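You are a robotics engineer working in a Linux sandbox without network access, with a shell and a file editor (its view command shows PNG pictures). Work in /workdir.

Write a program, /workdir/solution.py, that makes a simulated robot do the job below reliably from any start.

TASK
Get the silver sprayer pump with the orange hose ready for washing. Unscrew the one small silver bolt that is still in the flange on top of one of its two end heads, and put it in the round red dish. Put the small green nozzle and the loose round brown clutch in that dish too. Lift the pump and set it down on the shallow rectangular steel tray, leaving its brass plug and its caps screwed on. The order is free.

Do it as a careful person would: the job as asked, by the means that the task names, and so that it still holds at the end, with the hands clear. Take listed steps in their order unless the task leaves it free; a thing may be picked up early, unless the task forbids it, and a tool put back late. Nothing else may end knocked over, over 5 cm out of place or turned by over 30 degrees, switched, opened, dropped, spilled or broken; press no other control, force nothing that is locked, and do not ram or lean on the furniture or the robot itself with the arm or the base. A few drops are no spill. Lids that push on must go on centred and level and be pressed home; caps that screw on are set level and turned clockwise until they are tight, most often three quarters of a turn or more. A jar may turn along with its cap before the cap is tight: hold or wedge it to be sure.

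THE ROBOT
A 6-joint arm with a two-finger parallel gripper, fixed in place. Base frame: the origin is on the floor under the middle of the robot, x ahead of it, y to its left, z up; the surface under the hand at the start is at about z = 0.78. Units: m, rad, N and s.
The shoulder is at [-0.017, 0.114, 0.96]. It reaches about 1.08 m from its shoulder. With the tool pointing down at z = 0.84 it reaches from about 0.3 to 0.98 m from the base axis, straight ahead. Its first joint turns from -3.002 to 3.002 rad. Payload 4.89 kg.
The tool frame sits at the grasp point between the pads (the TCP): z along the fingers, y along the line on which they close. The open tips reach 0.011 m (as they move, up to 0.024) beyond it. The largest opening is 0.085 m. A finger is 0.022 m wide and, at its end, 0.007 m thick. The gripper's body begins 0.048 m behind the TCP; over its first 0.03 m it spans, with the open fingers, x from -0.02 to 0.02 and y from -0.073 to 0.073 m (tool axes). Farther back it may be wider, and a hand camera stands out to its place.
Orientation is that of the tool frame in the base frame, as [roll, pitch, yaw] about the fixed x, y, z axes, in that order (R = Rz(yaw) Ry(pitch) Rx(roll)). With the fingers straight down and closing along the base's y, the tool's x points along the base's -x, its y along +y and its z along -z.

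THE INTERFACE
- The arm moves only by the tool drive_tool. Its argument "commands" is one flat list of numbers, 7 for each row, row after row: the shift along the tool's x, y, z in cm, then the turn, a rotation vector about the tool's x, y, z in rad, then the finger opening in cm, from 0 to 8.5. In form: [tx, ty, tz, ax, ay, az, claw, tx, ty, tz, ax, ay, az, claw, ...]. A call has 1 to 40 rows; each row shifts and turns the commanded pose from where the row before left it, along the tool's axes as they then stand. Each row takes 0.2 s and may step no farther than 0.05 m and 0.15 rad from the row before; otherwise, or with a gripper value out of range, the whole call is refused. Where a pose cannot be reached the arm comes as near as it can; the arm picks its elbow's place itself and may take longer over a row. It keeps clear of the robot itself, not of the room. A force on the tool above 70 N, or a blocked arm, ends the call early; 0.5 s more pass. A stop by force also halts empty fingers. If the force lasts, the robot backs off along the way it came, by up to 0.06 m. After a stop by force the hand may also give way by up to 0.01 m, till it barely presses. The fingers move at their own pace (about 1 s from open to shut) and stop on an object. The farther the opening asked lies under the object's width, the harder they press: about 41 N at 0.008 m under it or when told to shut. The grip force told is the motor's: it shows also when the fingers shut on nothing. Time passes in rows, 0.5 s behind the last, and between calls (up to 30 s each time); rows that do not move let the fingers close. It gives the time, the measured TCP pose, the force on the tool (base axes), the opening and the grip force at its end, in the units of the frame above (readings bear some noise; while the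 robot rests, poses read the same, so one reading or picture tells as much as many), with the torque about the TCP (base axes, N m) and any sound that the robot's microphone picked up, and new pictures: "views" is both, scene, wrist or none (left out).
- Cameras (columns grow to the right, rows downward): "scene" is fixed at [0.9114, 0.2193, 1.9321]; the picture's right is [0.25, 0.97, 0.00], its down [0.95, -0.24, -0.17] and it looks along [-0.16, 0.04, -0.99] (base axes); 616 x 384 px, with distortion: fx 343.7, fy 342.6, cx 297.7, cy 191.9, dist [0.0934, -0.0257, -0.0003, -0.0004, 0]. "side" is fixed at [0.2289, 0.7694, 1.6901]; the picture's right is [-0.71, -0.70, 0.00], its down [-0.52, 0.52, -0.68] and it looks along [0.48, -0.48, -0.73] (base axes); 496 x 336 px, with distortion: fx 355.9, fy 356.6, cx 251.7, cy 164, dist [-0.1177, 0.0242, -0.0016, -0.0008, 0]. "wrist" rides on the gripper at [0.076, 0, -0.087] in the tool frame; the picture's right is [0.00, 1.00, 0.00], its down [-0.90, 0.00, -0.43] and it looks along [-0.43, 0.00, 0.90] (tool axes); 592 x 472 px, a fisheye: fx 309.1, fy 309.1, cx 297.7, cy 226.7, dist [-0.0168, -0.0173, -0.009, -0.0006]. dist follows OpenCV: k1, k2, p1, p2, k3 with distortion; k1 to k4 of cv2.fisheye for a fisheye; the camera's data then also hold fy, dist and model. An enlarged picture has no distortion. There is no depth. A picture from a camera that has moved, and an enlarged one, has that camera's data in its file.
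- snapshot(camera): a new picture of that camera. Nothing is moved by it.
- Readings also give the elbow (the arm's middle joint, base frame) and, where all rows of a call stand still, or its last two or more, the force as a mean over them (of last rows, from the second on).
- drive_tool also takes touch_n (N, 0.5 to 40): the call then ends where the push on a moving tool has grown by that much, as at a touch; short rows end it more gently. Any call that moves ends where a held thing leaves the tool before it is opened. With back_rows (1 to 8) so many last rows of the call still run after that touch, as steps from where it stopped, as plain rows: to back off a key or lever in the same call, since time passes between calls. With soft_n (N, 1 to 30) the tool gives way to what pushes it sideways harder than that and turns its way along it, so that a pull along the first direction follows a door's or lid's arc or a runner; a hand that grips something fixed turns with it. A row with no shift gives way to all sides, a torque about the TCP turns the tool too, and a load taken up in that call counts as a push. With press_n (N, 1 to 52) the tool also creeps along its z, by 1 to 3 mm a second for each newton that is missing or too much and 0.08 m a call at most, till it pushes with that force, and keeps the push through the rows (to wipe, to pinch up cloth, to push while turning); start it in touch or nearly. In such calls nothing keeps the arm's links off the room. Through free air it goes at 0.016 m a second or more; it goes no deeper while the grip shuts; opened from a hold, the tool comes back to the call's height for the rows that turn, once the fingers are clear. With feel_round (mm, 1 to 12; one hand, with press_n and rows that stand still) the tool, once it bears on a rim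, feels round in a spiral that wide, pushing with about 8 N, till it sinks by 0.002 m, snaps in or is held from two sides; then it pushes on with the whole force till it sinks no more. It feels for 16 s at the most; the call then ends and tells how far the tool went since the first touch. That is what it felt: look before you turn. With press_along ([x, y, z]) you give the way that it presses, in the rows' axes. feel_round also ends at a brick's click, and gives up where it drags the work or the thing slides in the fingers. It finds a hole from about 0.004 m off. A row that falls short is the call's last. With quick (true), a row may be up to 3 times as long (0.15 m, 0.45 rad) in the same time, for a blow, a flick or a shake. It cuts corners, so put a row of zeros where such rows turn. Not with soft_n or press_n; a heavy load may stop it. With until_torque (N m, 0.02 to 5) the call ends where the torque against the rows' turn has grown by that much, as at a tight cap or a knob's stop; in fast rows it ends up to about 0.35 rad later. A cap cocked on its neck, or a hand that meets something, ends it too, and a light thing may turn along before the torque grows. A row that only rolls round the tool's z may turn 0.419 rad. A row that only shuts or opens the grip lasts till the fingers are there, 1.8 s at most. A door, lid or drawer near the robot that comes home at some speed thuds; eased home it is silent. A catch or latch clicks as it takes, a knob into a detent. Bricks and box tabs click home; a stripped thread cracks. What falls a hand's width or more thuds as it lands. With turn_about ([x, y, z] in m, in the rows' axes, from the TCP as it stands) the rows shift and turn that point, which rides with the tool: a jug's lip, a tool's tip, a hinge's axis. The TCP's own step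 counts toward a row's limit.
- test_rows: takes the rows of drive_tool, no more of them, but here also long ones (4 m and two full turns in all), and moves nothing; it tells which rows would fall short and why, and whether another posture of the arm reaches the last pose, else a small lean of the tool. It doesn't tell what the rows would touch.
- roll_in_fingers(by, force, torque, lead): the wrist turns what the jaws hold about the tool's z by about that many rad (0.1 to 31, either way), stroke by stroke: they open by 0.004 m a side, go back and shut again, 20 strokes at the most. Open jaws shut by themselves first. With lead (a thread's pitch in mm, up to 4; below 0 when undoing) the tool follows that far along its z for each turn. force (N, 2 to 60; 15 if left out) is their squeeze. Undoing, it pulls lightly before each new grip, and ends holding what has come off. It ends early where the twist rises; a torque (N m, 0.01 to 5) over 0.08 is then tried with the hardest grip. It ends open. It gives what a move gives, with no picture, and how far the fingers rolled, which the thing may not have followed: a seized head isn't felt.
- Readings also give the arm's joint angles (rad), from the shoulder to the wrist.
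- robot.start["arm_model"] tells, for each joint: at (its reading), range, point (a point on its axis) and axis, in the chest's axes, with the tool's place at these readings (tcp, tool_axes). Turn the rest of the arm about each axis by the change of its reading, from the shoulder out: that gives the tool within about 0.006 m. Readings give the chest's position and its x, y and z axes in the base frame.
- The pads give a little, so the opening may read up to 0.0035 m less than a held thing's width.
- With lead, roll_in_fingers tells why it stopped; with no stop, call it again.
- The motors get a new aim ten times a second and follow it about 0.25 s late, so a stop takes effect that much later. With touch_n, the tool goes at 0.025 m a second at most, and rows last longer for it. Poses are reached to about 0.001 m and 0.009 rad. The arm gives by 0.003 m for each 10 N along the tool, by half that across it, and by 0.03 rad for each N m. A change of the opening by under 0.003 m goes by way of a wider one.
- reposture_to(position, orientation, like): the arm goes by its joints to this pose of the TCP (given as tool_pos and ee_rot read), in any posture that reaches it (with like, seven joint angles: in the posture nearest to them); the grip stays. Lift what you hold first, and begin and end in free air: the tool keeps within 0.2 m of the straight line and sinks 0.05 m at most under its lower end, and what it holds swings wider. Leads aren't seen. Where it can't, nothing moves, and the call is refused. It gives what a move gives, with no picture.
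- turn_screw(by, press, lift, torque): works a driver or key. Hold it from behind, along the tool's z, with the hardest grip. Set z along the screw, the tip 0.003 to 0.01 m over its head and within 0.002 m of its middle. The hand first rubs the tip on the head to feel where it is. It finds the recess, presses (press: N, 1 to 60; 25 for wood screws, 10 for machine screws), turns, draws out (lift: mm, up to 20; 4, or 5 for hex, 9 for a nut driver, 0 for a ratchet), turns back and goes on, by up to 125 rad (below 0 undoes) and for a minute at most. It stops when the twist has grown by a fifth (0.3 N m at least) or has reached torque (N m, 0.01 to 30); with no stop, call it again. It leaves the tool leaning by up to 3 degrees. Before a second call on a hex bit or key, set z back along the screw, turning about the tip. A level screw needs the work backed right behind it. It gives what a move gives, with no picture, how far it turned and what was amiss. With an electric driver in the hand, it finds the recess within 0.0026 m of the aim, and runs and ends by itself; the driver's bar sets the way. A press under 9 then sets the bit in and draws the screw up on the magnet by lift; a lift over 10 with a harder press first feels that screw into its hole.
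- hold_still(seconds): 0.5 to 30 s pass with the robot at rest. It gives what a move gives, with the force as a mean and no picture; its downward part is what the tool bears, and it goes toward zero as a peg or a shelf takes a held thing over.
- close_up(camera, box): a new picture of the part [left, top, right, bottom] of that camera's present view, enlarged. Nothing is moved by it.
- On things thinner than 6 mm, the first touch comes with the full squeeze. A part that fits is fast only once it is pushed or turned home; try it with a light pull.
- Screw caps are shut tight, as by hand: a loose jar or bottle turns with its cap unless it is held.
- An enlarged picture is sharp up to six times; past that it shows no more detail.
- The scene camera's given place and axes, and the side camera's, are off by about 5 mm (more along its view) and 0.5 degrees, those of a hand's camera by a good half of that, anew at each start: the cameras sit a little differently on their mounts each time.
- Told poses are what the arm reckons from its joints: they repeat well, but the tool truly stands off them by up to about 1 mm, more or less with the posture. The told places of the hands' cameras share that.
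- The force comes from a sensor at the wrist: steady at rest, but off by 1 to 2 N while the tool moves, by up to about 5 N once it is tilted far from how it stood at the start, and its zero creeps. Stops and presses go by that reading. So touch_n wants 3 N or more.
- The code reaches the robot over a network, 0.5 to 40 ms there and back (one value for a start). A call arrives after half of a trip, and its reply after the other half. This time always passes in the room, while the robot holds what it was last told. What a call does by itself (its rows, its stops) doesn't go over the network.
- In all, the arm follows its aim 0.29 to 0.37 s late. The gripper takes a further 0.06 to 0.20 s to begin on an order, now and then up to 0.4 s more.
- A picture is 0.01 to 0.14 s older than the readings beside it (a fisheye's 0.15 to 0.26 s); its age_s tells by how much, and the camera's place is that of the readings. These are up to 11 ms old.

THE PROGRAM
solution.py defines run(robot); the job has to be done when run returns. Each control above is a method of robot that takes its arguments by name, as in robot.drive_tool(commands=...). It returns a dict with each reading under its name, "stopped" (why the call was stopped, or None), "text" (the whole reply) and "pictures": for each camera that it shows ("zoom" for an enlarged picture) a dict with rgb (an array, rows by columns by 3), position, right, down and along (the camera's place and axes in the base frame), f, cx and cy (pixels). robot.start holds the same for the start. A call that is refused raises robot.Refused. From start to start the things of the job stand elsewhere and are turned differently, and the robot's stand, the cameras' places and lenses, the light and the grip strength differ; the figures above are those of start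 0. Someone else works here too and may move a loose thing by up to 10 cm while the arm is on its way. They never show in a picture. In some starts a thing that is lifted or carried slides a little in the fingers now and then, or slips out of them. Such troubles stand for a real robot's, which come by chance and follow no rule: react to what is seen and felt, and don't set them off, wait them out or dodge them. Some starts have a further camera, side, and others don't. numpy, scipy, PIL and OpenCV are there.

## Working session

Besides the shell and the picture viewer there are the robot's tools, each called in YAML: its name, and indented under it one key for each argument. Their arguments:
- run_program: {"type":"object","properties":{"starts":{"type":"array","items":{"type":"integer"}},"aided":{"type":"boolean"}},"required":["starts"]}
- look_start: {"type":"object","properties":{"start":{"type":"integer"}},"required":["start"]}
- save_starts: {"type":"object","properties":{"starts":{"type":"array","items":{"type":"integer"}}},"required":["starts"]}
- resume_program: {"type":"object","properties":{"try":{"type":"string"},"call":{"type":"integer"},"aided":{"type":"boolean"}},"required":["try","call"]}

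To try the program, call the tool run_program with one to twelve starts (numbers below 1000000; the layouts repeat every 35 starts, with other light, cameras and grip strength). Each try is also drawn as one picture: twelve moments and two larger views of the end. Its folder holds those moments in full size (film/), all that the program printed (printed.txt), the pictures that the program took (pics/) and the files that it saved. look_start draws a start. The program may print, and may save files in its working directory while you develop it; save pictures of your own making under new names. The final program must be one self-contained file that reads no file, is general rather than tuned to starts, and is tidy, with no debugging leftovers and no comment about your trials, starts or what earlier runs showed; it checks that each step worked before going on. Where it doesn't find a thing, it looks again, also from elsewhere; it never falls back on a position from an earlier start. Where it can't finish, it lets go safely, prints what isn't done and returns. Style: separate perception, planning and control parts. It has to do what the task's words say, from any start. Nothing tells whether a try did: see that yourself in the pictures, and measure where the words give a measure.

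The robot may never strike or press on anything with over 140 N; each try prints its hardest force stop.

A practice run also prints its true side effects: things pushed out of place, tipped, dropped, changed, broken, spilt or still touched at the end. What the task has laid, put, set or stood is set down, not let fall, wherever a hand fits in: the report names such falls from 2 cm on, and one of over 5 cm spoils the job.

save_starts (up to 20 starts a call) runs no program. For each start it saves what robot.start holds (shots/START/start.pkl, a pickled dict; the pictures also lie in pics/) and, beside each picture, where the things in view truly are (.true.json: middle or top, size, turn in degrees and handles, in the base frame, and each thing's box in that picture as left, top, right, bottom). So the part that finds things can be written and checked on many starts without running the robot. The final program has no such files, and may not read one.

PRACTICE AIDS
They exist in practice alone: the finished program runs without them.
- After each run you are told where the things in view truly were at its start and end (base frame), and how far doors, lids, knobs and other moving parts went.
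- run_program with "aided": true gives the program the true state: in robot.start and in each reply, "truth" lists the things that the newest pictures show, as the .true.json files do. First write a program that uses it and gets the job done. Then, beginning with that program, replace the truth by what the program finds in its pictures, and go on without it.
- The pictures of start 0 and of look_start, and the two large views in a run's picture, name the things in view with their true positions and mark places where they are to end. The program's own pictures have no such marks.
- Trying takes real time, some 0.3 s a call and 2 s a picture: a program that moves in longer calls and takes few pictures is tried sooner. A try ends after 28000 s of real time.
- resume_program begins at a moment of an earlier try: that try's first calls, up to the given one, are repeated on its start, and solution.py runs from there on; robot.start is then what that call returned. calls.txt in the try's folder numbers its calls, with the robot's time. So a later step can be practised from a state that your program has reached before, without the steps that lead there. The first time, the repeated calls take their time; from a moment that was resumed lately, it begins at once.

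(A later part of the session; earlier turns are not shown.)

run_program:
  starts: [163,164,165,166,167,168,169,170,171,172,173,174]

```text
start 163: the program ran to its end; ended at 727 s after 319 calls; force stops 0; side effects: none; picture: runs/065_start163/film.png
truly, at the start (base frame, m): red tank lid middle [0.965, 0.075, 0.794], turned -92.0 degrees; sprayer pump middle [0.769, 0.525, 0.825], turned -82.0 degrees; steel parts tray middle [0.45, 0.28, 0.791], turned -90.0 degrees; loose clutch middle [0.646, 0.371, 0.785], turned -90.0 degrees; small screwdriver middle [0.595, 0.099, 0.786], turned 162.0 degrees
truly, at the end (base frame, m): green nozzle middle [1.007, 0.053, 0.788], turned 142.0 degrees; red tank lid middle [0.965, 0.075, 0.794], turned -92.0 degrees; right head's rear bolt hole middle [0.57, 0.335, 0.85], turned -1.0 degrees; sprayer pump middle [0.448, 0.278, 0.827], turned -1.0 degrees; steel parts tray middle [0.45, 0.28, 0.791], turned -90.0 degrees; loose clutch middle [0.967, 0.073, 0.796], turned -165.0 degrees; drain plug middle [0.449, 0.332, 0.866], turned -1.0 degrees; clutch drum middle [0.447, 0.201, 0.829], turned to 0.1 degrees (shut 0.0, open 360.0); grease cup middle [0.354, 0.271, 0.835], turned 179.0 degrees; grease cup middle [0.542, 0.27, 0.835], turned 179.0 degrees; oil cap middle [0.449, 0.366, 0.829], turned -1.0 degrees; small screwdriver middle [0.595, 0.099, 0.786], turned 162.0 degrees; 4.5 mm T-handle hex key middle [0.666, 0.018, 0.785], turned -80.0 degrees; blue rag middle [0.72, 0.117, 0.793]; long T-spanner middle [0.702, 0.036, 0.796], turned 16.0 degrees; 10 mm spanner middle [0.729, 0.382, 0.783], turned -93.0 degrees
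truly, parts that move: clutch drum turns from 0 (shut) to 360 (open) degrees: 0 at the start, 0 to 0.2 on the way, 0.1 at the end; clutch rotor turns from 0 (shut) to 360 (open) degrees: 0 at the start, 0 to 0 on the way, 0 at the end; primer bulb slides from 0 (shut) to 6 (open) mm: -0 at the start, -0 to -0 on the way, -0 at the end

start 164: the program ran to its end; ended at 780 s after 357 calls; force stops 0; side effects: none; picture: runs/065_start164/film.png
truly, at the start (base frame, m): green nozzle middle [0.644, 0.36, 0.784], turned -158.0 degrees; red tank lid middle [1.038, 0.021, 0.794], turned -33.0 degrees; sprayer pump middle [0.77, 0.475, 0.825], turned -82.0 degrees; steel parts tray middle [0.45, 0.23, 0.791], turned -90.0 degrees; loose clutch middle [0.646, 0.32, 0.785], turned -90.0 degrees; short T-spanner middle [0.544, 0.51, 0.786], turned 18.0 degrees; clutch drum middle [0.693, 0.464, 0.825], turned to 0.0 degrees (shut 0.0, open 360.0); 10 mm spanner middle [0.729, 0.332, 0.783], turned -92.0 degrees; grease cup middle [0.775, 0.381, 0.833], turned 98.0 degrees; small screwdriver middle [0.595, 0.049, 0.786], turned 162.0 degrees; head bolt middle [0.843, 0.363, 0.853], turned -82.0 degrees; drain plug middle [0.822, 0.482, 0.865], turned -82.0 degrees; clutch rotor middle [0.661, 0.635, 0.846], turned to 0.0 degrees (shut 0.0, open 360.0); grease cup middle [0.749, 0.567, 0.833], turned 98.0 degrees; clutch rotor middle [0.425, 0.675, 0.84], turned to -0.0 degrees (shut 0.0, open 360.0); blue rag middle [0.72, 0.067, 0.793]
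truly, at the end (base frame, m): green nozzle middle [1.001, -0.011, 0.789], turned 166.0 degrees; red tank lid middle [1.038, 0.021, 0.794], turned -33.0 degrees; right head's rear bolt hole middle [0.568, 0.286, 0.85], turned -1.0 degrees; sprayer pump middle [0.446, 0.23, 0.827], turned -1.0 degrees; steel parts tray middle [0.448, 0.23, 0.791], turned -90.0 degrees; loose clutch middle [1.023, 0.032, 0.795], turned -116.0 degrees; drain plug middle [0.447, 0.284, 0.866], turned -1.0 degrees; clutch drum middle [0.445, 0.153, 0.829], turned to 0.1 degrees (shut 0.0, open 360.0); grease cup middle [0.352, 0.224, 0.835], turned 179.0 degrees; grease cup middle [0.54, 0.221, 0.835], turned 179.0 degrees; oil cap middle [0.447, 0.317, 0.829], turned -1.0 degrees; small screwdriver middle [0.595, 0.049, 0.786], turned 162.0 degrees; 4.5 mm T-handle hex key middle [0.666, -0.032, 0.785], turned -80.0 degrees; blue rag middle [0.72, 0.067, 0.793]; long T-spanner middle [0.702, -0.014, 0.796], turned 16.0 degrees; 10 mm spanner middle [0.731, 0.33, 0.783], turned -94.0 degrees
truly, parts that move: clutch drum turns from 0 (shut) to 360 (open) degrees: 0 at the start, -0.1 to 0.2 on the way, 0.1 at the end; clutch rotor turns from 0 (shut) to 360 (open) degrees: 0 at the start, 0 to 0 on the way, 0 at the end; clutch rotor turns from 0 (shut) to 360 (open) degrees: -0 at the start, -0 to -0 on the way, -0 at the end; clutch rotor turns from 0 (shut) to 360 (open) degrees: 0 at the start, 0 to 0 on the way, 0 at the end; primer bulb slides from 0 (shut) to 6 (open) mm: -0 at the start, -0 to -0 on the way, -0 at the end; choke lever turns from 0 (shut) to 60 (open) degrees: 0 at the start, 0 to 0 on the way, -0 at the end
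While trying to put the clutch in the dish: the clutch has slipped out of the fingers.
While trying to put the nozzle in the dish: the fingers have missed the nozzle.

start 165: the program ran to its end; ended at 1007 s after 475 calls; force stops 0; side effects: none; picture: runs/065_start165/film.png
truly, at the start (base frame, m): green nozzle middle [0.644, 0.31, 0.784], turned -158.0 degrees; red tank lid middle [0.996, -0.032, 0.794], turned 123.0 degrees; sprayer pump middle [0.77, 0.425, 0.825], turned -82.0 degrees; steel parts tray middle [0.45, 0.18, 0.791], turned -90.0 degrees; loose clutch middle [0.646, 0.27, 0.785], turned -90.0 degrees; clutch rotor middle [0.425, 0.625, 0.84], turned to -0.0 degrees (shut 0.0, open 360.0); primer bulb middle [0.395, 0.687, 0.873], slid to -0.0 (shut 0.0, open 0.006); stripped engine middle [0.451, 0.647, 0.844], turned -90.0 degrees; short T-spanner middle [0.544, 0.46, 0.786], turned 18.0 degrees; choke lever middle [0.437, 0.721, 0.893], turned to 0.0 degrees (shut 0.0, open 60.0)
truly, at the end (base frame, m): green nozzle middle [1.02, -0.045, 0.789], turned 154.0 degrees; red tank lid middle [0.996, -0.032, 0.794], turned 123.0 degrees; right head's rear bolt hole middle [0.571, 0.238, 0.851], turned 0.0 degrees; sprayer pump middle [0.45, 0.182, 0.826], turned 0.0 degrees; steel parts tray middle [0.45, 0.179, 0.791], turned -90.0 degrees; loose clutch middle [0.979, -0.03, 0.797], turned -131.0 degrees; drain plug middle [0.45, 0.235, 0.866], turned 0.0 degrees; clutch drum middle [0.449, 0.105, 0.826], turned to -0.0 degrees (shut 0.0, open 360.0); grease cup middle [0.356, 0.175, 0.834], turned 180.0 degrees; grease cup middle [0.544, 0.174, 0.834], turned 180.0 degrees; oil cap middle [0.45, 0.27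, 0.83], turned 0.0 degrees; small screwdriver middle [0.595, -0.001, 0.786], turned 162.0 degrees; 4.5 mm T-handle hex key middle [0.666, -0.082, 0.785], turned -80.0 degrees; blue rag middle [0.72, 0.017, 0.793]; long T-spanner middle [0.702, -0.064, 0.796], turned 16.0 degrees; 10 mm spanner middle [0.727, 0.284, 0.783], turned -92.0 degrees
truly, parts that move: clutch rotor turns from 0 (shut) to 360 (open) degrees: -0 at the start, -0 to -0 on the way, 0 at the end; primer bulb slides from 0 (shut) to 6 (open) mm: -0 at the start, -0 to -0 on the way, -0 at the end; choke lever turns from 0 (shut) to 60 (open) degrees: 0 at the start, 0 to 0 on the way, 0 at the end; clutch drum turns from 0 (shut) to 360 (open) degrees: 0 at the start, 0 to 0 on the way, -0 at the end
While trying to put the clutch in the dish: the fingers met something beside the clutch.
While trying to put the clutch in the dish: the clutch has slipped out of the fingers.
While trying to unscrew the bolt and put it in the dish: the 10 mm spanner has slipped out of the fingers.

start 166: the program ran to its end; ended at 769 s after 344 calls; force stops 0; side effects: none; picture: runs/065_start166/film.png
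truly, at the start (base frame, m): red tank lid middle [0.981, 0.02, 0.794], turned -65.0 degrees; sprayer pump middle [0.77, 0.475, 0.825], turned -82.0 degrees; steel parts tray middle [0.45, 0.23, 0.791], turned -90.0 degrees; loose clutch middle [0.646, 0.32, 0.785], turned -90.0 degrees; short T-spanner middle [0.544, 0.51, 0.786], turned 18.0 degrees; clutch drum middle [0.693, 0.464, 0.825], turned to 0.0 degrees (shut 0.0, open 360.0); grease cup middle [0.775, 0.381, 0.833], turned 98.0 degrees; 10 mm spanner middle [0.729, 0.332, 0.783], turned -92.0 degrees; clutch rotor middle [0.425, 0.675, 0.84], turned to -0.0 degrees (shut 0.0, open 360.0); stripped engine middle [0.451, 0.697, 0.844], turned -90.0 degrees
truly, at the end (base frame, m): green nozzle middle [1.009, -0.012, 0.788], turned 138.0 degrees; red tank lid middle [0.981, 0.02, 0.794], turned -65.0 degrees; right head's rear bolt hole middle [0.571, 0.287, 0.85], turned 0.0 degrees; sprayer pump middle [0.45, 0.229, 0.827], turned 0.0 degrees; steel parts tray middle [0.45, 0.23, 0.791], turned -90.0 degrees; loose clutch middle [0.982, 0.023, 0.797], turned 179.0 degrees; drain plug middle [0.45, 0.283, 0.866], turned 0.0 degrees; clutch drum middle [0.449, 0.152, 0.829], turned to -0.0 degrees (shut 0.0, open 360.0); grease cup middle [0.356, 0.222, 0.835], turned 180.0 degrees; grease cup middle [0.544, 0.222, 0.835], turned 180.0 degrees; oil cap middle [0.45, 0.317, 0.829], turned 0.0 degrees; small screwdriver middle [0.595, 0.049, 0.786], turned 162.0 degrees; 4.5 mm T-handle hex key middle [0.666, -0.032, 0.785], turned -80.0 degrees; blue rag middle [0.72, 0.067, 0.793]; long T-spanner middle [0.702, -0.014, 0.796], turned 16.0 degrees; 10 mm spanner middle [0.729, 0.333, 0.783], turned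 -92.0 degrees
truly, parts that move: clutch drum turns from 0 (shut) to 360 (open) degrees: 0 at the start, 0 to 0.1 on the way, -0 at the end; clutch rotor turns from 0 (shut) to 360 (open) degrees: -0 at the start, -0 to -0 on the way, 0 at the end; choke lever turns from 0 (shut) to 60 (open) degrees: -0 at the start, -0 to -0 on the way, 0 at the end; primer bulb slides from 0 (shut) to 6 (open) mm: -0 at the start, -0 to -0 on the way, -0 at the end; clutch rotor turns from 0 (shut) to 360 (open) degrees: -0 at the start, -0 to -0 on the way, -0 at the end; clutch rotor turns from 0 (shut) to 360 (open) degrees: 0 at the start, 0 to 0 on the way, 0 at the end
While trying to put the nozzle in the dish: the fingers have missed the nozzle.

start 167: the program ran to its end; ended at 767 s after 345 calls; force stops 0; side effects: none; picture: runs/065_start167/film.png
truly, at the start (base frame, m): green nozzle middle [0.644, 0.36, 0.784], turned -158.0 degrees; red tank lid middle [0.999, 0.022, 0.794], turned 47.0 degrees; sprayer pump middle [0.769, 0.475, 0.825], turned -82.0 degrees; steel parts tray middle [0.45, 0.23, 0.791], turned -90.0 degrees; loose clutch middle [0.646, 0.321, 0.785], turned -90.0 degrees; long T-spanner middle [0.702, -0.014, 0.796], turned 16.0 degrees; small screwdriver middle [0.595, 0.049, 0.786], turned 162.0 degrees; 4.5 mm T-handle hex key middle [0.666, -0.032, 0.785], turned -80.0 degrees; green screwdriver middle [0.755, -0.314, 0.941], turned -58.0 degrees; blue rag middle [0.72, 0.067, 0.793]; 3 mm T-handle hex key middle [0.714, -0.048, 0.787], turned -117.0 degrees; cleaning brush middle [0.806, -0.294, 0.94], turned 122.0 degrees; 19 mm plug spanner middle [0.834, -0.258, 0.945], turned -59.0 degrees; yellow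 screwdriver middle [0.888, -0.24, 0.943], turned -59.0 degrees; teal screwdriver middle [0.906, -0.227, 0.943], turned -57.0 degrees; 4 mm T-handle hex key middle [0.794, -0.009, 0.785], turned -86.0 degrees
truly, at the end (base frame, m): green nozzle middle [0.979, 0.062, 0.788], turned 137.0 degrees; red tank lid middle [0.999, 0.022, 0.794], turned 47.0 degrees; right head's rear bolt hole middle [0.568, 0.286, 0.85], turned -1.0 degrees; sprayer pump middle [0.447, 0.23, 0.827], turned -1.0 degrees; steel parts tray middle [0.449, 0.23, 0.791], turned -90.0 degrees; loose clutch middle [0.996, 0.023, 0.797], turned -127.0 degrees; drain plug middle [0.447, 0.284, 0.866], turned -1.0 degrees; clutch drum middle [0.445, 0.153, 0.829], turned to 0.1 degrees (shut 0.0, open 360.0); grease cup middle [0.352, 0.224, 0.835], turned 179.0 degrees; grease cup middle [0.54, 0.221, 0.835], turned 179.0 degrees; oil cap middle [0.448, 0.318, 0.829], turned -1.0 degrees; small screwdriver middle [0.595, 0.049, 0.786], turned 162.0 degrees; 4.5 mm T-handle hex key middle [0.666, -0.032, 0.785], turned -80.0 degrees; blue rag middle [0.72, 0.067, 0.793]; long T-spanner middle [0.702, -0.014, 0.796], turned 16.0 degrees; 10 mm spanner middle [0.728, 0.332, 0.783], turned -92.0 degrees
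truly, parts that move: clutch drum turns from 0 (shut) to 360 (open) degrees: 0 at the start, 0 to 0.3 on the way, 0.1 at the end; clutch rotor turns from 0 (shut) to 360 (open) degrees: 0 at the start, 0 to 0 on the way, 0 at the end; primer bulb slides from 0 (shut) to 6 (open) mm: -0 at the start, -0 to -0 on the way, -0 at the end
While trying to put the clutch in the dish: the fingers have missed the clutch.

start 168: the program ran to its end; ended at 841 s after 376 calls; force stops 0; side effects: none; picture: runs/065_start168/film.png
truly, at the start (base frame, m): green nozzle middle [0.644, 0.31, 0.784], turned -158.0 degrees; red tank lid middle [0.856, 0.164, 0.794], turned 1.0 degrees; sprayer pump middle [0.77, 0.425, 0.825], turned -82.0 degrees; steel parts tray middle [0.45, 0.18, 0.791], turned -90.0 degrees; loose clutch middle [0.646, 0.27, 0.785], turned -90.0 degrees; small screwdriver middle [0.595, -0.001, 0.786], turned 162.0 degrees; blue rag middle [0.72, 0.017, 0.793]; 4.5 mm T-handle hex key middle [0.666, -0.082, 0.785], turned -80.0 degrees; long T-spanner middle [0.702, -0.064, 0.796], turned 16.0 degrees; 3 mm T-handle hex key middle [0.714, -0.098, 0.787], turned -117.0 degrees; 4 mm T-handle hex key middle [0.794, -0.059, 0.785], turned -86.0 degrees; steel pin middle [0.8, -0.016, 0.789], turned -172.0 degrees; head bolt middle [0.817, 0.146, 0.789], turned -16.0 degrees; stubby screw middle [0.808, 0.167, 0.789], turned -149.0 degrees; head bolt middle [0.83, 0.134, 0.789], turned 43.0 degrees; long socket screw middle [0.827, 0.17, 0.788], turned -121.0 degrees
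truly, at the end (base frame, m): green nozzle middle [0.903, 0.174, 0.788], turned 137.0 degrees; red tank lid middle [0.856, 0.164, 0.794], turned 1.0 degrees; right head's rear bolt hole middle [0.569, 0.236, 0.85], turned -1.0 degrees; sprayer pump middle [0.447, 0.18, 0.827], turned -1.0 degrees; steel parts tray middle [0.449, 0.18, 0.791], turned -90.0 degrees; loose clutch middle [0.854, 0.165, 0.797], turned -157.0 degrees; drain plug middle [0.448, 0.234, 0.866], turned -1.0 degrees; clutch drum middle [0.445, 0.103, 0.829], turned to 0.1 degrees (shut 0.0, open 360.0); grease cup middle [0.353, 0.174, 0.835], turned 179.0 degrees; grease cup middle [0.541, 0.171, 0.835], turned 179.0 degrees; oil cap middle [0.448, 0.268, 0.829], turned -1.0 degrees; small screwdriver middle [0.595, -0.001, 0.786], turned 162.0 degrees; 4.5 mm T-handle hex key middle [0.666, -0.082, 0.785], turned -80.0 degrees; blue rag middle [0.72, 0.017, 0.793]; long T-spanner middle [0.702, -0.064, 0.796], turned 16.0 degrees; 10 mm spanner middle [0.729, 0.282, 0.783], turned -93.0 degrees
truly, parts that move: clutch drum turns from 0 (shut) to 360 (open) degrees: 0 at the start, 0 to 0.3 on the way, 0.1 at the end; clutch rotor turns from 0 (shut) to 360 (open) degrees: 0 at the start, 0 to 0 on the way, -0 at the end
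While trying to put the clutch in the dish: the clutch has slipped out of the fingers.
While trying to unscrew the bolt and put it in the dish: the 10 mm spanner has slipped out of the fingers.

start 169: the program ran to its end; ended at 1070 s after 477 calls; force stops 0; side effects: none; picture: runs/065_start169/film.png
truly, at the start (base frame, m): green nozzle middle [0.644, 0.36, 0.784], turned -158.0 degrees; red tank lid middle [0.992, 0.002, 0.794], turned -105.0 degrees; sprayer pump middle [0.77, 0.475, 0.825], turned -82.0 degrees; steel parts tray middle [0.45, 0.23, 0.791], turned -90.0 degrees; loose clutch middle [0.646, 0.32, 0.785], turned -90.0 degrees; 24 mm spanner middle [0.48, -0.372, 0.787], turned -88.0 degrees; green screwdriver middle [0.755, -0.314, 0.941], turned -58.0 degrees; long T-spanner middle [0.702, -0.014, 0.796], turned 16.0 degrees; small screwdriver middle [0.595, 0.049, 0.786], turned 162.0 degrees; 4.5 mm T-handle hex key middle [0.666, -0.032, 0.785], turned -80.0 degrees; cleaning brush middle [0.806, -0.295, 0.94], turned 122.0 degrees
truly, at the end (base frame, m): green nozzle middle [1.019, -0.032, 0.788], turned 140.0 degrees; red tank lid middle [0.992, 0.002, 0.794], turned -105.0 degrees; right head's rear bolt hole middle [0.568, 0.287, 0.851], turned -1.0 degrees; sprayer pump middle [0.446, 0.232, 0.826], turned -1.0 degrees; steel parts tray middle [0.449, 0.229, 0.791], turned -90.0 degrees; loose clutch middle [0.998, 0.004, 0.796], turned -161.0 degrees; drain plug middle [0.447, 0.285, 0.866], turned -1.0 degrees; clutch drum middle [0.444, 0.155, 0.826], turned to 0.0 degrees (shut 0.0, open 360.0); grease cup middle [0.352, 0.226, 0.834], turned 179.0 degrees; grease cup middle [0.54,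 0.222, 0.834], turned 179.0 degrees; oil cap middle [0.447, 0.32, 0.83], turned -1.0 degrees; small screwdriver middle [0.595, 0.049, 0.786], turned 162.0 degrees; 4.5 mm T-handle hex key middle [0.666, -0.032, 0.785], turned -80.0 degrees; blue rag middle [0.72, 0.067, 0.793]; long T-spanner middle [0.702, -0.014, 0.796], turned 16.0 degrees; 10 mm spanner middle [0.728, 0.333, 0.783], turned -92.0 degrees
truly, parts that move: clutch drum turns from 0 (shut) to 360 (open) degrees: 0 at the start, 0 to 0 on the way, 0 at the end; clutch rotor turns from 0 (shut) to 360 (open) degrees: 0 at the start, 0 to 0 on the way, 0 at the end; primer bulb slides from 0 (shut) to 6 (open) mm: -0 at the start, -0 to -0 on the way, -0 at the end
While trying to set the pump in the tray: the pump has slipped out of the fingers.
While trying to unscrew the bolt and put it in the dish: the 10 mm spanner has slipped out of the fingers.
While trying to unscrew the bolt and put it in the dish: the bolt has slipped out of the fingers.
While trying to put the spanner back: the 10 mm spanner has slipped out of the fingers.
While trying to put the spanner back: the 10 mm spanner has slipped out of the fingers.

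start 170: the program ran to its end; ended at 777 s after 352 calls; force stops 0; side effects: none; picture: runs/065_start170/film.png
truly, at the start (base frame, m): green nozzle middle [0.644, 0.41, 0.784], turned -158.0 degrees; red tank lid middle [1.028, 0.061, 0.794], turned -154.0 degrees; sprayer pump middle [0.77, 0.525, 0.825], turned -82.0 degrees; steel parts tray middle [0.45, 0.28, 0.791], turned -90.0 degrees; loose clutch middle [0.646, 0.37, 0.785], turned -90.0 degrees; clutch rotor middle [0.425, 0.725, 0.84], turned to -0.0 degrees (shut 0.0, open 360.0); primer bulb middle [0.395, 0.787, 0.873], slid to -0.0 (shut 0.0, open 0.006); stripped engine middle [0.451, 0.747, 0.844], turned -90.0 degrees; short T-spanner middle [0.544, 0.56, 0.786], turned 18.0 degrees; choke lever middle [0.437, 0.821, 0.893], turned to 0.0 degrees (shut 0.0, open 60.0)
truly, at the end (base frame, m): green nozzle middle [0.977, 0.058, 0.788], turned 107.0 degrees; red tank lid middle [1.028, 0.061, 0.794], turned -154.0 degrees; right head's rear bolt hole middle [0.57, 0.336, 0.85], turned 0.0 degrees; sprayer pump middle [0.448, 0.279, 0.827], turned 0.0 degrees; steel parts tray middle [0.449, 0.279, 0.791], turned -90.0 degrees; loose clutch middle [1.019, 0.038, 0.796], turned -147.0 degrees; drain plug middle [0.449, 0.333, 0.866], turned 0.0 degrees; clutch drum middle [0.448, 0.202, 0.829], turned to 0.1 degrees (shut 0.0, open 360.0); grease cup middle [0.354, 0.272, 0.835], turned 180.0 degrees; grease cup middle [0.542, 0.271, 0.835], turned 180.0 degrees; oil cap middle [0.449, 0.367, 0.829], turned 0.0 degrees; small screwdriver middle [0.595, 0.099, 0.786], turned 162.0 degrees; 4.5 mm T-handle hex key middle [0.666, 0.018, 0.785], turned -80.0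 degrees; blue rag middle [0.72, 0.117, 0.793]; long T-spanner middle [0.702, 0.036, 0.796], turned 16.0 degrees; 10 mm spanner middle [0.727, 0.383, 0.783], turned -92.0 degrees
truly, parts that move: clutch rotor turns from 0 (shut) to 360 (open) degrees: -0 at the start, -0 to -0 on the way, 0 at the end; primer bulb slides from 0 (shut) to 6 (open) mm: -0 at the start, -0 to -0 on the way, -0 at the end; choke lever turns from 0 (shut) to 60 (open) degrees: 0 at the start, 0 to 0 on the way, 0 at the end; clutch drum turns from 0 (shut) to 360 (open) degrees: 0 at the start, 0 to 0.1 on the way, 0.1 at the end

start 171: the program ran to its end; ended at 786 s after 343 calls; force stops 0; side effects: none; picture: runs/065_start171/film.png
truly, at the start (base frame, m): green nozzle middle [0.644, 0.36, 0.784], turned -158.0 degrees; red tank lid middle [1.004, 0.019, 0.794], turned 143.0 degrees; sprayer pump middle [0.769, 0.475, 0.825], turned -82.0 degrees; steel parts tray middle [0.45, 0.23, 0.791], turned -90.0 degrees; loose clutch middle [0.646, 0.321, 0.785], turned -90.0 degrees; small screwdriver middle [0.595, 0.049, 0.786], turned 162.0 degrees; blue rag middle [0.72, 0.067, 0.793]; 4.5 mm T-handle hex key middle [0.666, -0.032, 0.785], turned -80.0 degrees; long T-spanner middle [0.702, -0.014, 0.796], turned 16.0 degrees; 10 mm spanner middle [0.729, 0.333, 0.783], turned -92.0 degrees; 3 mm T-handle hex key middle [0.714, -0.048, 0.787], turned -117.0 degrees; grease cup middle [0.775, 0.381, 0.833], turned 98.0 degrees; 4 mm T-handle hex key middle [0.794, -0.009, 0.785], turned -86.0 degrees; steel pin middle [0.8, 0.034, 0.789], turned -172.0 degrees; clutch drum middle [0.693, 0.464, 0.825], turned to 0.0 degrees (shut 0.0, open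 360.0); head bolt middle [0.843, 0.363, 0.853], turned -82.0 degrees
truly, at the end (base frame, m): green nozzle middle [0.962, 0.039, 0.788], turned 141.0 degrees; red tank lid middle [1.004, 0.019, 0.794], turned 143.0 degrees; right head's rear bolt hole middle [0.573, 0.289, 0.851], turned 0.0 degrees; sprayer pump middle [0.452, 0.232, 0.827], turned 0.0 degrees; steel parts tray middle [0.451, 0.23, 0.791], turned -90.0 degrees; loose clutch middle [1.004, 0.019, 0.797], turned -169.0 degrees; drain plug middle [0.452, 0.286, 0.866], turned 0.0 degrees; clutch drum middle [0.451, 0.155, 0.829], turned to -0.2 degrees (shut 0.0, open 360.0); grease cup middle [0.358, 0.226, 0.835], turned 180.0 degrees; grease cup middle [0.546, 0.224, 0.835], turned 180.0 degrees; oil cap middle [0.452, 0.32, 0.829], turned 0.0 degrees; small screwdriver middle [0.595, 0.049, 0.786], turned 162.0 degrees; 4.5 mm T-handle hex key middle [0.666, -0.032, 0.785], turned -80.0 degrees; blue rag middle [0.72, 0.067, 0.793]; long T-spanner middle [0.702, -0.014, 0.796], turned 16.0 degrees; 10 mm spanner middle [0.729, 0.333, 0.783], turned -92.0 degrees
truly, parts that move: clutch drum turns from 0 (shut) to 360 (open) degrees: 0 at the start, -0.2 to 0 on the way, -0.2 at the end; clutch rotor turns from 0 (shut) to 360 (open) degrees: 0 at the start, 0 to 0 on the way, -0 at the end; primer bulb slides from 0 (shut) to 6 (open) mm: -0 at the start, -0 to -0 on the way, -0 at the end
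While trying to unscrew the bolt and put it in the dish: the bolt has slipped out of the fingers.

start 172: the program ran to its end; ended at 676 s after 313 calls; force stops 0; side effects: none; picture: runs/065_start172/film.png
truly, at the start (base frame, m): green nozzle middle [0.644, 0.31, 0.784], turned -158.0 degrees; red tank lid middle [0.886, 0.172, 0.794], turned -178.0 degrees; sprayer pump middle [0.77, 0.425, 0.825], turned -82.0 degrees; steel parts tray middle [0.45, 0.18, 0.791], turned -90.0 degrees; loose clutch middle [0.646, 0.27, 0.785], turned -90.0 degrees; small screwdriver middle [0.595, -0.001, 0.786], turned 162.0 degrees; blue rag middle [0.72, 0.017, 0.793]; 10 mm spanner middle [0.729, 0.282, 0.783], turned -92.0 degrees; 4.5 mm T-handle hex key middle [0.666, -0.082, 0.785], turned -80.0 degrees; grease cup middle [0.775, 0.331, 0.833], turned 98.0 degrees; long T-spanner middle [0.702, -0.064, 0.796], turned 16.0 degrees; clutch drum middle [0.693, 0.414, 0.825], turned to 0.0 degrees (shut 0.0, open 360.0); head bolt middle [0.843, 0.313, 0.853], turned -82.0 degrees; 3 mm T-handle hex key middle [0.714, -0.098, 0.787], turned -117.0 degrees; 4 mm T-handle hex key middle [0.794, -0.059, 0.785], turned -86.0 degrees; long M6 bolt middle [0.845, 0.183, 0.788], turned 171.0 degrees
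truly, at the end (base frame, m): green nozzle middle [0.849, 0.16, 0.788], turned -168.0 degrees; red tank lid middle [0.886, 0.172, 0.794], turned -178.0 degrees; right head's rear bolt hole middle [0.57, 0.236, 0.85], turned 0.0 degrees; sprayer pump middle [0.449, 0.179, 0.827], turned 0.0 degrees; steel parts tray middle [0.45, 0.18, 0.791], turned -90.0 degrees; loose clutch middle [0.886, 0.169, 0.796], turned -77.0 degrees; drain plug middle [0.449, 0.233, 0.866], turned 0.0 degrees; clutch drum middle [0.449, 0.102, 0.829], turned to 0.0 degrees (shut 0.0, open 360.0); grease cup middle [0.355, 0.172, 0.835], turned 180.0 degrees; grease cup middle [0.543, 0.171, 0.835], turned 180.0 degrees; oil cap middle [0.449, 0.267, 0.829], turned 0.0 degrees; small screwdriver middle [0.595, -0.001, 0.786], turned 162.0 degrees; 4.5 mm T-handle hex key middle [0.666, -0.082, 0.785], turned -80.0 degrees; blue rag middle [0.72, 0.017, 0.793]; long T-spanner middle [0.702, -0.064, 0.796], turned 16.0 degrees; 10 mm spanner middle [0.727, 0.283, 0.783], turned -92.0 degrees
truly, parts that move: clutch drum turns from 0 (shut) to 360 (open) degrees: 0 at the start, 0 to 0.1 on the way, 0 at the end; clutch rotor turns from 0 (shut) to 360 (open) degrees: 0 at the start, 0 to 0 on the way, 0 at the end; primer bulb slides from 0 (shut) to 6 (open) mm: -0 at the start, -0 to -0 on the way, -0 at the end; starter handle slides from 0 (shut) to 450 (open) mm: -0 at the start, -0 to -0 on the way, -0 at the end

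start 173: the program ran to its end; ended at 912 s after 404 calls; force stops 0; side effects: none; picture: runs/065_start173/film.png
truly, at the start (base frame, m): red tank lid middle [1.041, 0.023, 0.794], turned 133.0 degrees; sprayer pump middle [0.769, 0.475, 0.825], turned -82.0 degrees; steel parts tray middle [0.45, 0.23, 0.791], turned -90.0 degrees; loose clutch middle [0.646, 0.321, 0.785], turned -90.0 degrees; small screwdriver middle [0.595, 0.049, 0.786], turned 162.0 degrees; 4.5 mm T-handle hex key middle [0.666, -0.032, 0.785], turned -80.0 degrees; blue rag middle [0.72, 0.067, 0.793]; long T-spanner middle [0.702, -0.014, 0.796], turned 16.0 degrees; 10 mm spanner middle [0.729, 0.333, 0.783], turned -92.0 degrees
truly, at the end (base frame, m): green nozzle middle [1.066, 0.022, 0.788], turned 141.0 degrees; red tank lid middle [1.041, 0.023, 0.794], turned 133.0 degrees; right head's rear bolt hole middle [0.571, 0.291, 0.851], turned 0.0 degrees; sprayer pump middle [0.45, 0.233, 0.826], turned 0.0 degrees; steel parts tray middle [0.45, 0.23, 0.791], turned -90.0 degrees; loose clutch middle [1.011, 0.023, 0.796], turned -160.0 degrees; drain plug middle [0.45, 0.287, 0.866], turned 0.0 degrees; clutch drum middle [0.45, 0.156, 0.826], turned to 0.0 degrees (shut 0.0, open 360.0); grease cup middle [0.356, 0.226, 0.834], turned 180.0 degrees; grease cup middle [0.544, 0.226, 0.834], turned 180.0 degrees; oil cap middle [0.45, 0.321, 0.83], turned 0.0 degrees; small screwdriver middle [0.595, 0.049, 0.786], turned 162.0 degrees; 4.5 mm T-handle hex key middle [0.666, -0.032, 0.785], turned -80.0 degrees; blue rag middle [0.72, 0.067, 0.793]; 10 mm spanner middle [0.727, 0.333, 0.783], turned -92.0 degrees; long T-spanner middle [0.702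, -0.014, 0.796], turned 16.0 degrees
truly, parts that move: clutch drum turns from 0 (shut) to 360 (open) degrees: 0 at the start, 0 to 0 on the way, 0 at the end; clutch rotor turns from 0 (shut) to 360 (open) degrees: 0 at the start, 0 to 0 on the way, 0 at the end; primer bulb slides from 0 (shut) to 6 (open) mm: -0 at the start, -0 to -0 on the way, -0 at the end; starter handle slides from 0 (shut) to 450 (open) mm: -0 at the start, -0 to -0 on the way, -0 at the end
While trying to unscrew the bolt and put it in the dish: the 10 mm spanner has slipped out of the fingers.
While trying to put the spanner back: the 10 mm spanner has slipped out of the fingers.

start 174: the program ran to its end; ended at 1057 s after 467 calls; force stops 0; side effects: none; picture: runs/065_start174/film.png
truly, at the start (base frame, m): green nozzle middle [0.644, 0.36, 0.784], turned -158.0 degrees; red tank lid middle [1.022, 0.027, 0.794], turned -63.0 degrees; sprayer pump middle [0.77, 0.475, 0.825], turned -82.0 degrees; steel parts tray middle [0.45, 0.23, 0.791], turned -90.0 degrees; loose clutch middle [0.646, 0.32, 0.785], turned -90.0 degrees; small screwdriver middle [0.595, 0.049, 0.786], turned 162.0 degrees; long T-spanner middle [0.702, -0.014, 0.796], turned 16.0 degrees; 4.5 mm T-handle hex key middle [0.666, -0.032, 0.785], turned -80.0 degrees; green screwdriver middle [0.755, -0.314, 0.941], turned -58.0 degrees; 3 mm T-handle hex key middle [0.714, -0.048, 0.787], turned -117.0 degrees; blue rag middle [0.72, 0.067, 0.793]; cleaning brush middle [0.806, -0.295, 0.94], turned 122.0 degrees; 19 mm plug spanner middle [0.834, -0.258, 0.945], turned -59.0 degrees; yellow screwdriver middle [0.888, -0.24, 0.943], turned -59.0 degrees; 4 mm T-handle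 hex key middle [0.794, -0.009, 0.785], turned -86.0 degrees; steel pin middle [0.8, 0.034, 0.789], turned -172.0 degrees
truly, at the end (base frame, m): red tank lid middle [1.022, 0.027, 0.794], turned -63.0 degrees; right head's rear bolt hole middle [0.567, 0.286, 0.85], turned -1.0 degrees; sprayer pump middle [0.445, 0.23, 0.827], turned -1.0 degrees; steel parts tray middle [0.448, 0.23, 0.791], turned -89.0 degrees; loose clutch middle [1.021, 0.032, 0.797], turned -153.0 degrees; drain plug middle [0.446, 0.284, 0.866], turned -1.0 degrees; clutch drum middle [0.444, 0.153, 0.829], turned to 0.2 degrees (shut 0.0, open 360.0); grease cup middle [0.351, 0.224, 0.835], turned 179.0 degrees; grease cup middle [0.539, 0.222, 0.835], turned 179.0 degrees; oil cap middle [0.446, 0.318, 0.829], turned -1.0 degrees; small screwdriver middle [0.595, 0.049, 0.786], turned 162.0 degrees; 4.5 mm T-handle hex key middle [0.666, -0.032, 0.785], turned -80.0 degrees; blue rag middle [0.72, 0.067, 0.793]; long T-spanner middle [0.702, -0.014, 0.796], turned 16.0 degrees; 10 mm spanner middle [0.728, 0.332, 0.783], turned -91.0 degrees; short T-spanner middle [0.544, 0.51, 0.786], turned 18.0 degrees
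truly, parts that move: clutch drum turns from 0 (shut) to 360 (open) degrees: 0 at the start, 0 to 0.3 on the way, 0.2 at the end; clutch rotor turns from 0 (shut) to 360 (open) degrees: 0 at the start, 0 to 0 on the way, 0 at the end; choke lever turns from 0 (shut) to 60 (open) degrees: -0 at the start, -0 to -0 on the way, 0 at the end; primer bulb slides from 0 (shut) to 6 (open) mm: -0 at the start, -0 to -0 on the way, -0 at the end; clutch rotor turns from 0 (shut) to 360 (open) degrees: 0 at the start, 0 to 0 on the way, 0 at the end; clutch rotor turns from 0 (shut) to 360 (open) degrees: -0 at the start, -0 to -0 on the way, -0 at the end; clutch rotor turns from 0 (shut) to 360 (open) degrees: -0 at the start, -0 to -0 on the way, -0 at the end; starter handle slides from 0 (shut) to 450 (open) mm: -0 at the start, -0 to -0 on the way, -0 at the end
While trying to unscrew the bolt and put it in the dish: the 10 mm spanner has slipped out of the fingers.
While trying to put the spanner back: the 10 mm spanner has slipped out of the fingers.
```

```bash
cd /workdir && cat dev/dishes2.py; echo ------; cat dev/dishes3.py; python3 dev/dishes3.py 065 163:0.965:0.075 164:1.038:0.021 165:0.996:-0.032 166:0.981:0.02
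```

```text
# usage: dishes2.py runprefix start:x:y ...   (dish before the bolt / at the end, from the try's own pictures)
import sys,glob,json
exec(open('/workdir/dev/core.py').read())
exec(open('/workdir/src/p3_planning.py').read())
def pic(f):
    d=json.load(open(f)); d['rgb']=cv2.imread(f[:-5]+'.png')[...,::-1]; return View(d,balance=np.ones(3))
rows=[]
for a in sys.argv[2:]:
    s,x,y=a.split(':'); c=np.array([float(x),float(y),0.78]); run='/workdir/runs/%s_start%s'%(sys.argv[1],s)
    good=[]
    for f in sorted(glob.glob(run+'/pics/*_zoom.json'),key=lambda f:int(f.split('/')[-1].split('_')[0])):
        d=json.load(open(f)); p=np.array(d['position']); vp=viewpoint(c).point(CAMERA)
        if np.linalg.norm(p-vp)<0.02: good.append(f)
    nums=[int(f.split('/')[-1].split('_')[0]) for f in good]
    # last one before the long gap in which the bolt was unscrewed, and the very last
    k=max(i for i,n in enumerate(nums) if n<nums[-1]-60)
    ims=[]
    for f in (good[k],good[-1]):
        im=grid(pic(f),Place(c),0.79,(-70,70),(-70,70),0.535,0)
        cv2.putText(im,s+' #'+f.split('/')[-1].split('_')[0],(3,14),0,0.5,(0,255,255),1); ims.append(im)
    rows.append(np.vstack(ims))
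while len(rows)>6 and len(rows)%6: rows.append(np.zeros_like(rows[0]))
cv2.imwrite('/workdir/v/a.png',np.vstack([np.hstack(rows[i:i+6]) for i in range(0,len(rows),6)]))
------
# usage: dishes2.py runprefix start:x:y ...   (dish before the bolt / at the end, from the try's own pictures)
import sys,glob,json
exec(open('/workdir/dev/core.py').read())
exec(open('/workdir/src/p3_planning.py').read())
def pic(f):
    d=json.load(open(f)); d['rgb']=cv2.imread(f[:-5]+'.png')[...,::-1]; return View(d,balance=np.ones(3))
rows=[]
for a in sys.argv[2:]:
    s,x,y=a.split(':'); c=np.array([float(x),float(y),0.78]); run='/workdir/runs/%s_start%s'%(sys.argv[1],s)
    good=[]
    for f in sorted(glob.glob(run+'/pics/*_zoom.json'),key=lambda f:int(f.split('/')[-1].split('_')[0])):
        d=json.load(open(f)); p=np.array(d['position']); vp=viewpoint(c).point(CAMERA)
        if np.linalg.norm(p-vp)<0.02: good.append(f)
    nums=[int(f.split('/')[-1].split('_')[0]) for f in good]
    # last one before the long gap in which the bolt was unscrewed, and the very last
    k=max(i for i,n in enumerate(nums) if n<nums[-1]-60)
    ims=[]
    for f in (good[k],good[-1]):
        im=grid(pic(f),Place(c),0.79,(-70,70),(-70,70),0.28,0)
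        cv2.putText(im,s+' #'+f.split('/')[-1].split('_')[0],(3,14),0,0.5,(0,255,255),1); ims.append(im)
    rows.append(np.vstack(ims))
while len(rows)>6 and len(rows)%6: rows.append(np.zeros_like(rows[0]))
cv2.imwrite('/workdir/v/a.png',np.vstack([np.hstack(rows[i:i+6]) for i in range(0,len(rows),6)]))
```

View /workdir/v/a.png

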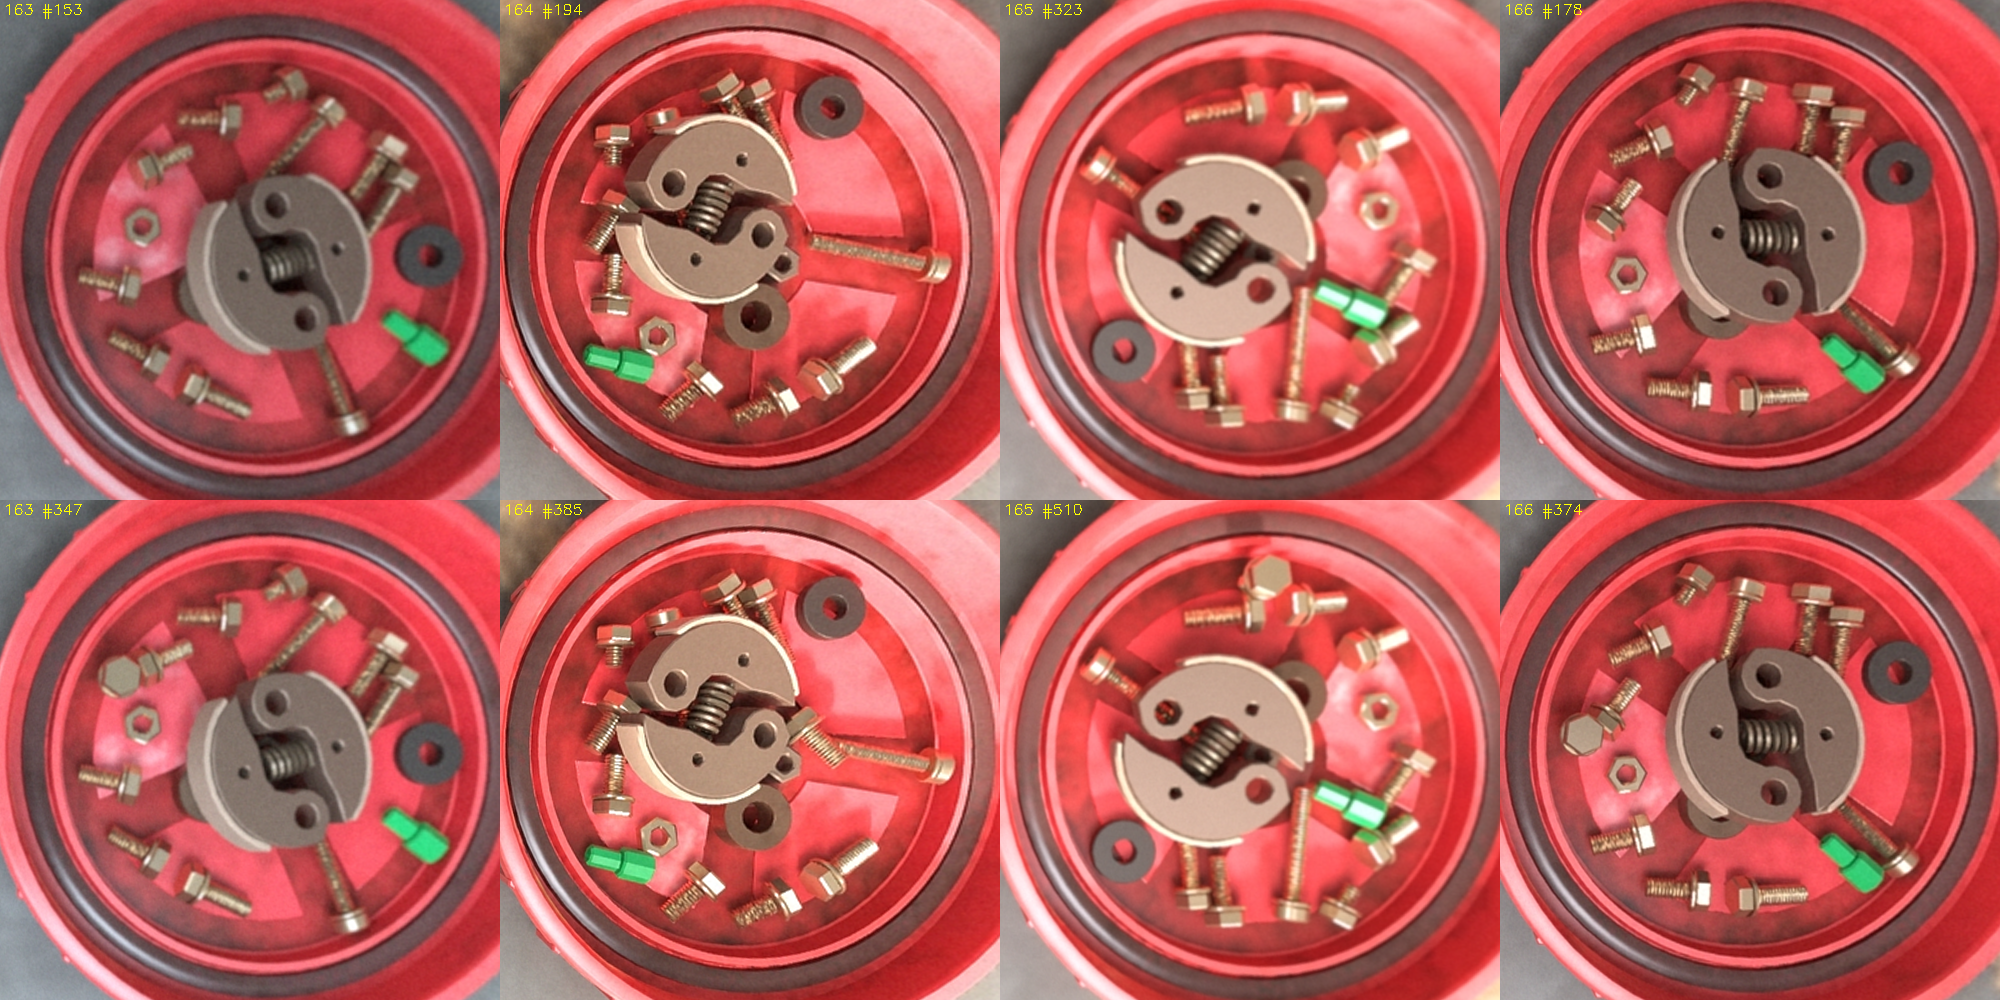

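```bash
cd /workdir && python3 dev/dishes3.py 065 167:0.999:0.022 168:0.856:0.164 169:0.992:0.002 170:1.028:0.061 && cp v/a.png v/b.png && python3 dev/dishes3.py 065 171:1.004:0.019 172:0.886:0.172 173:1.041:0.023 174:1.022:0.027
```

```text
(no output)
```

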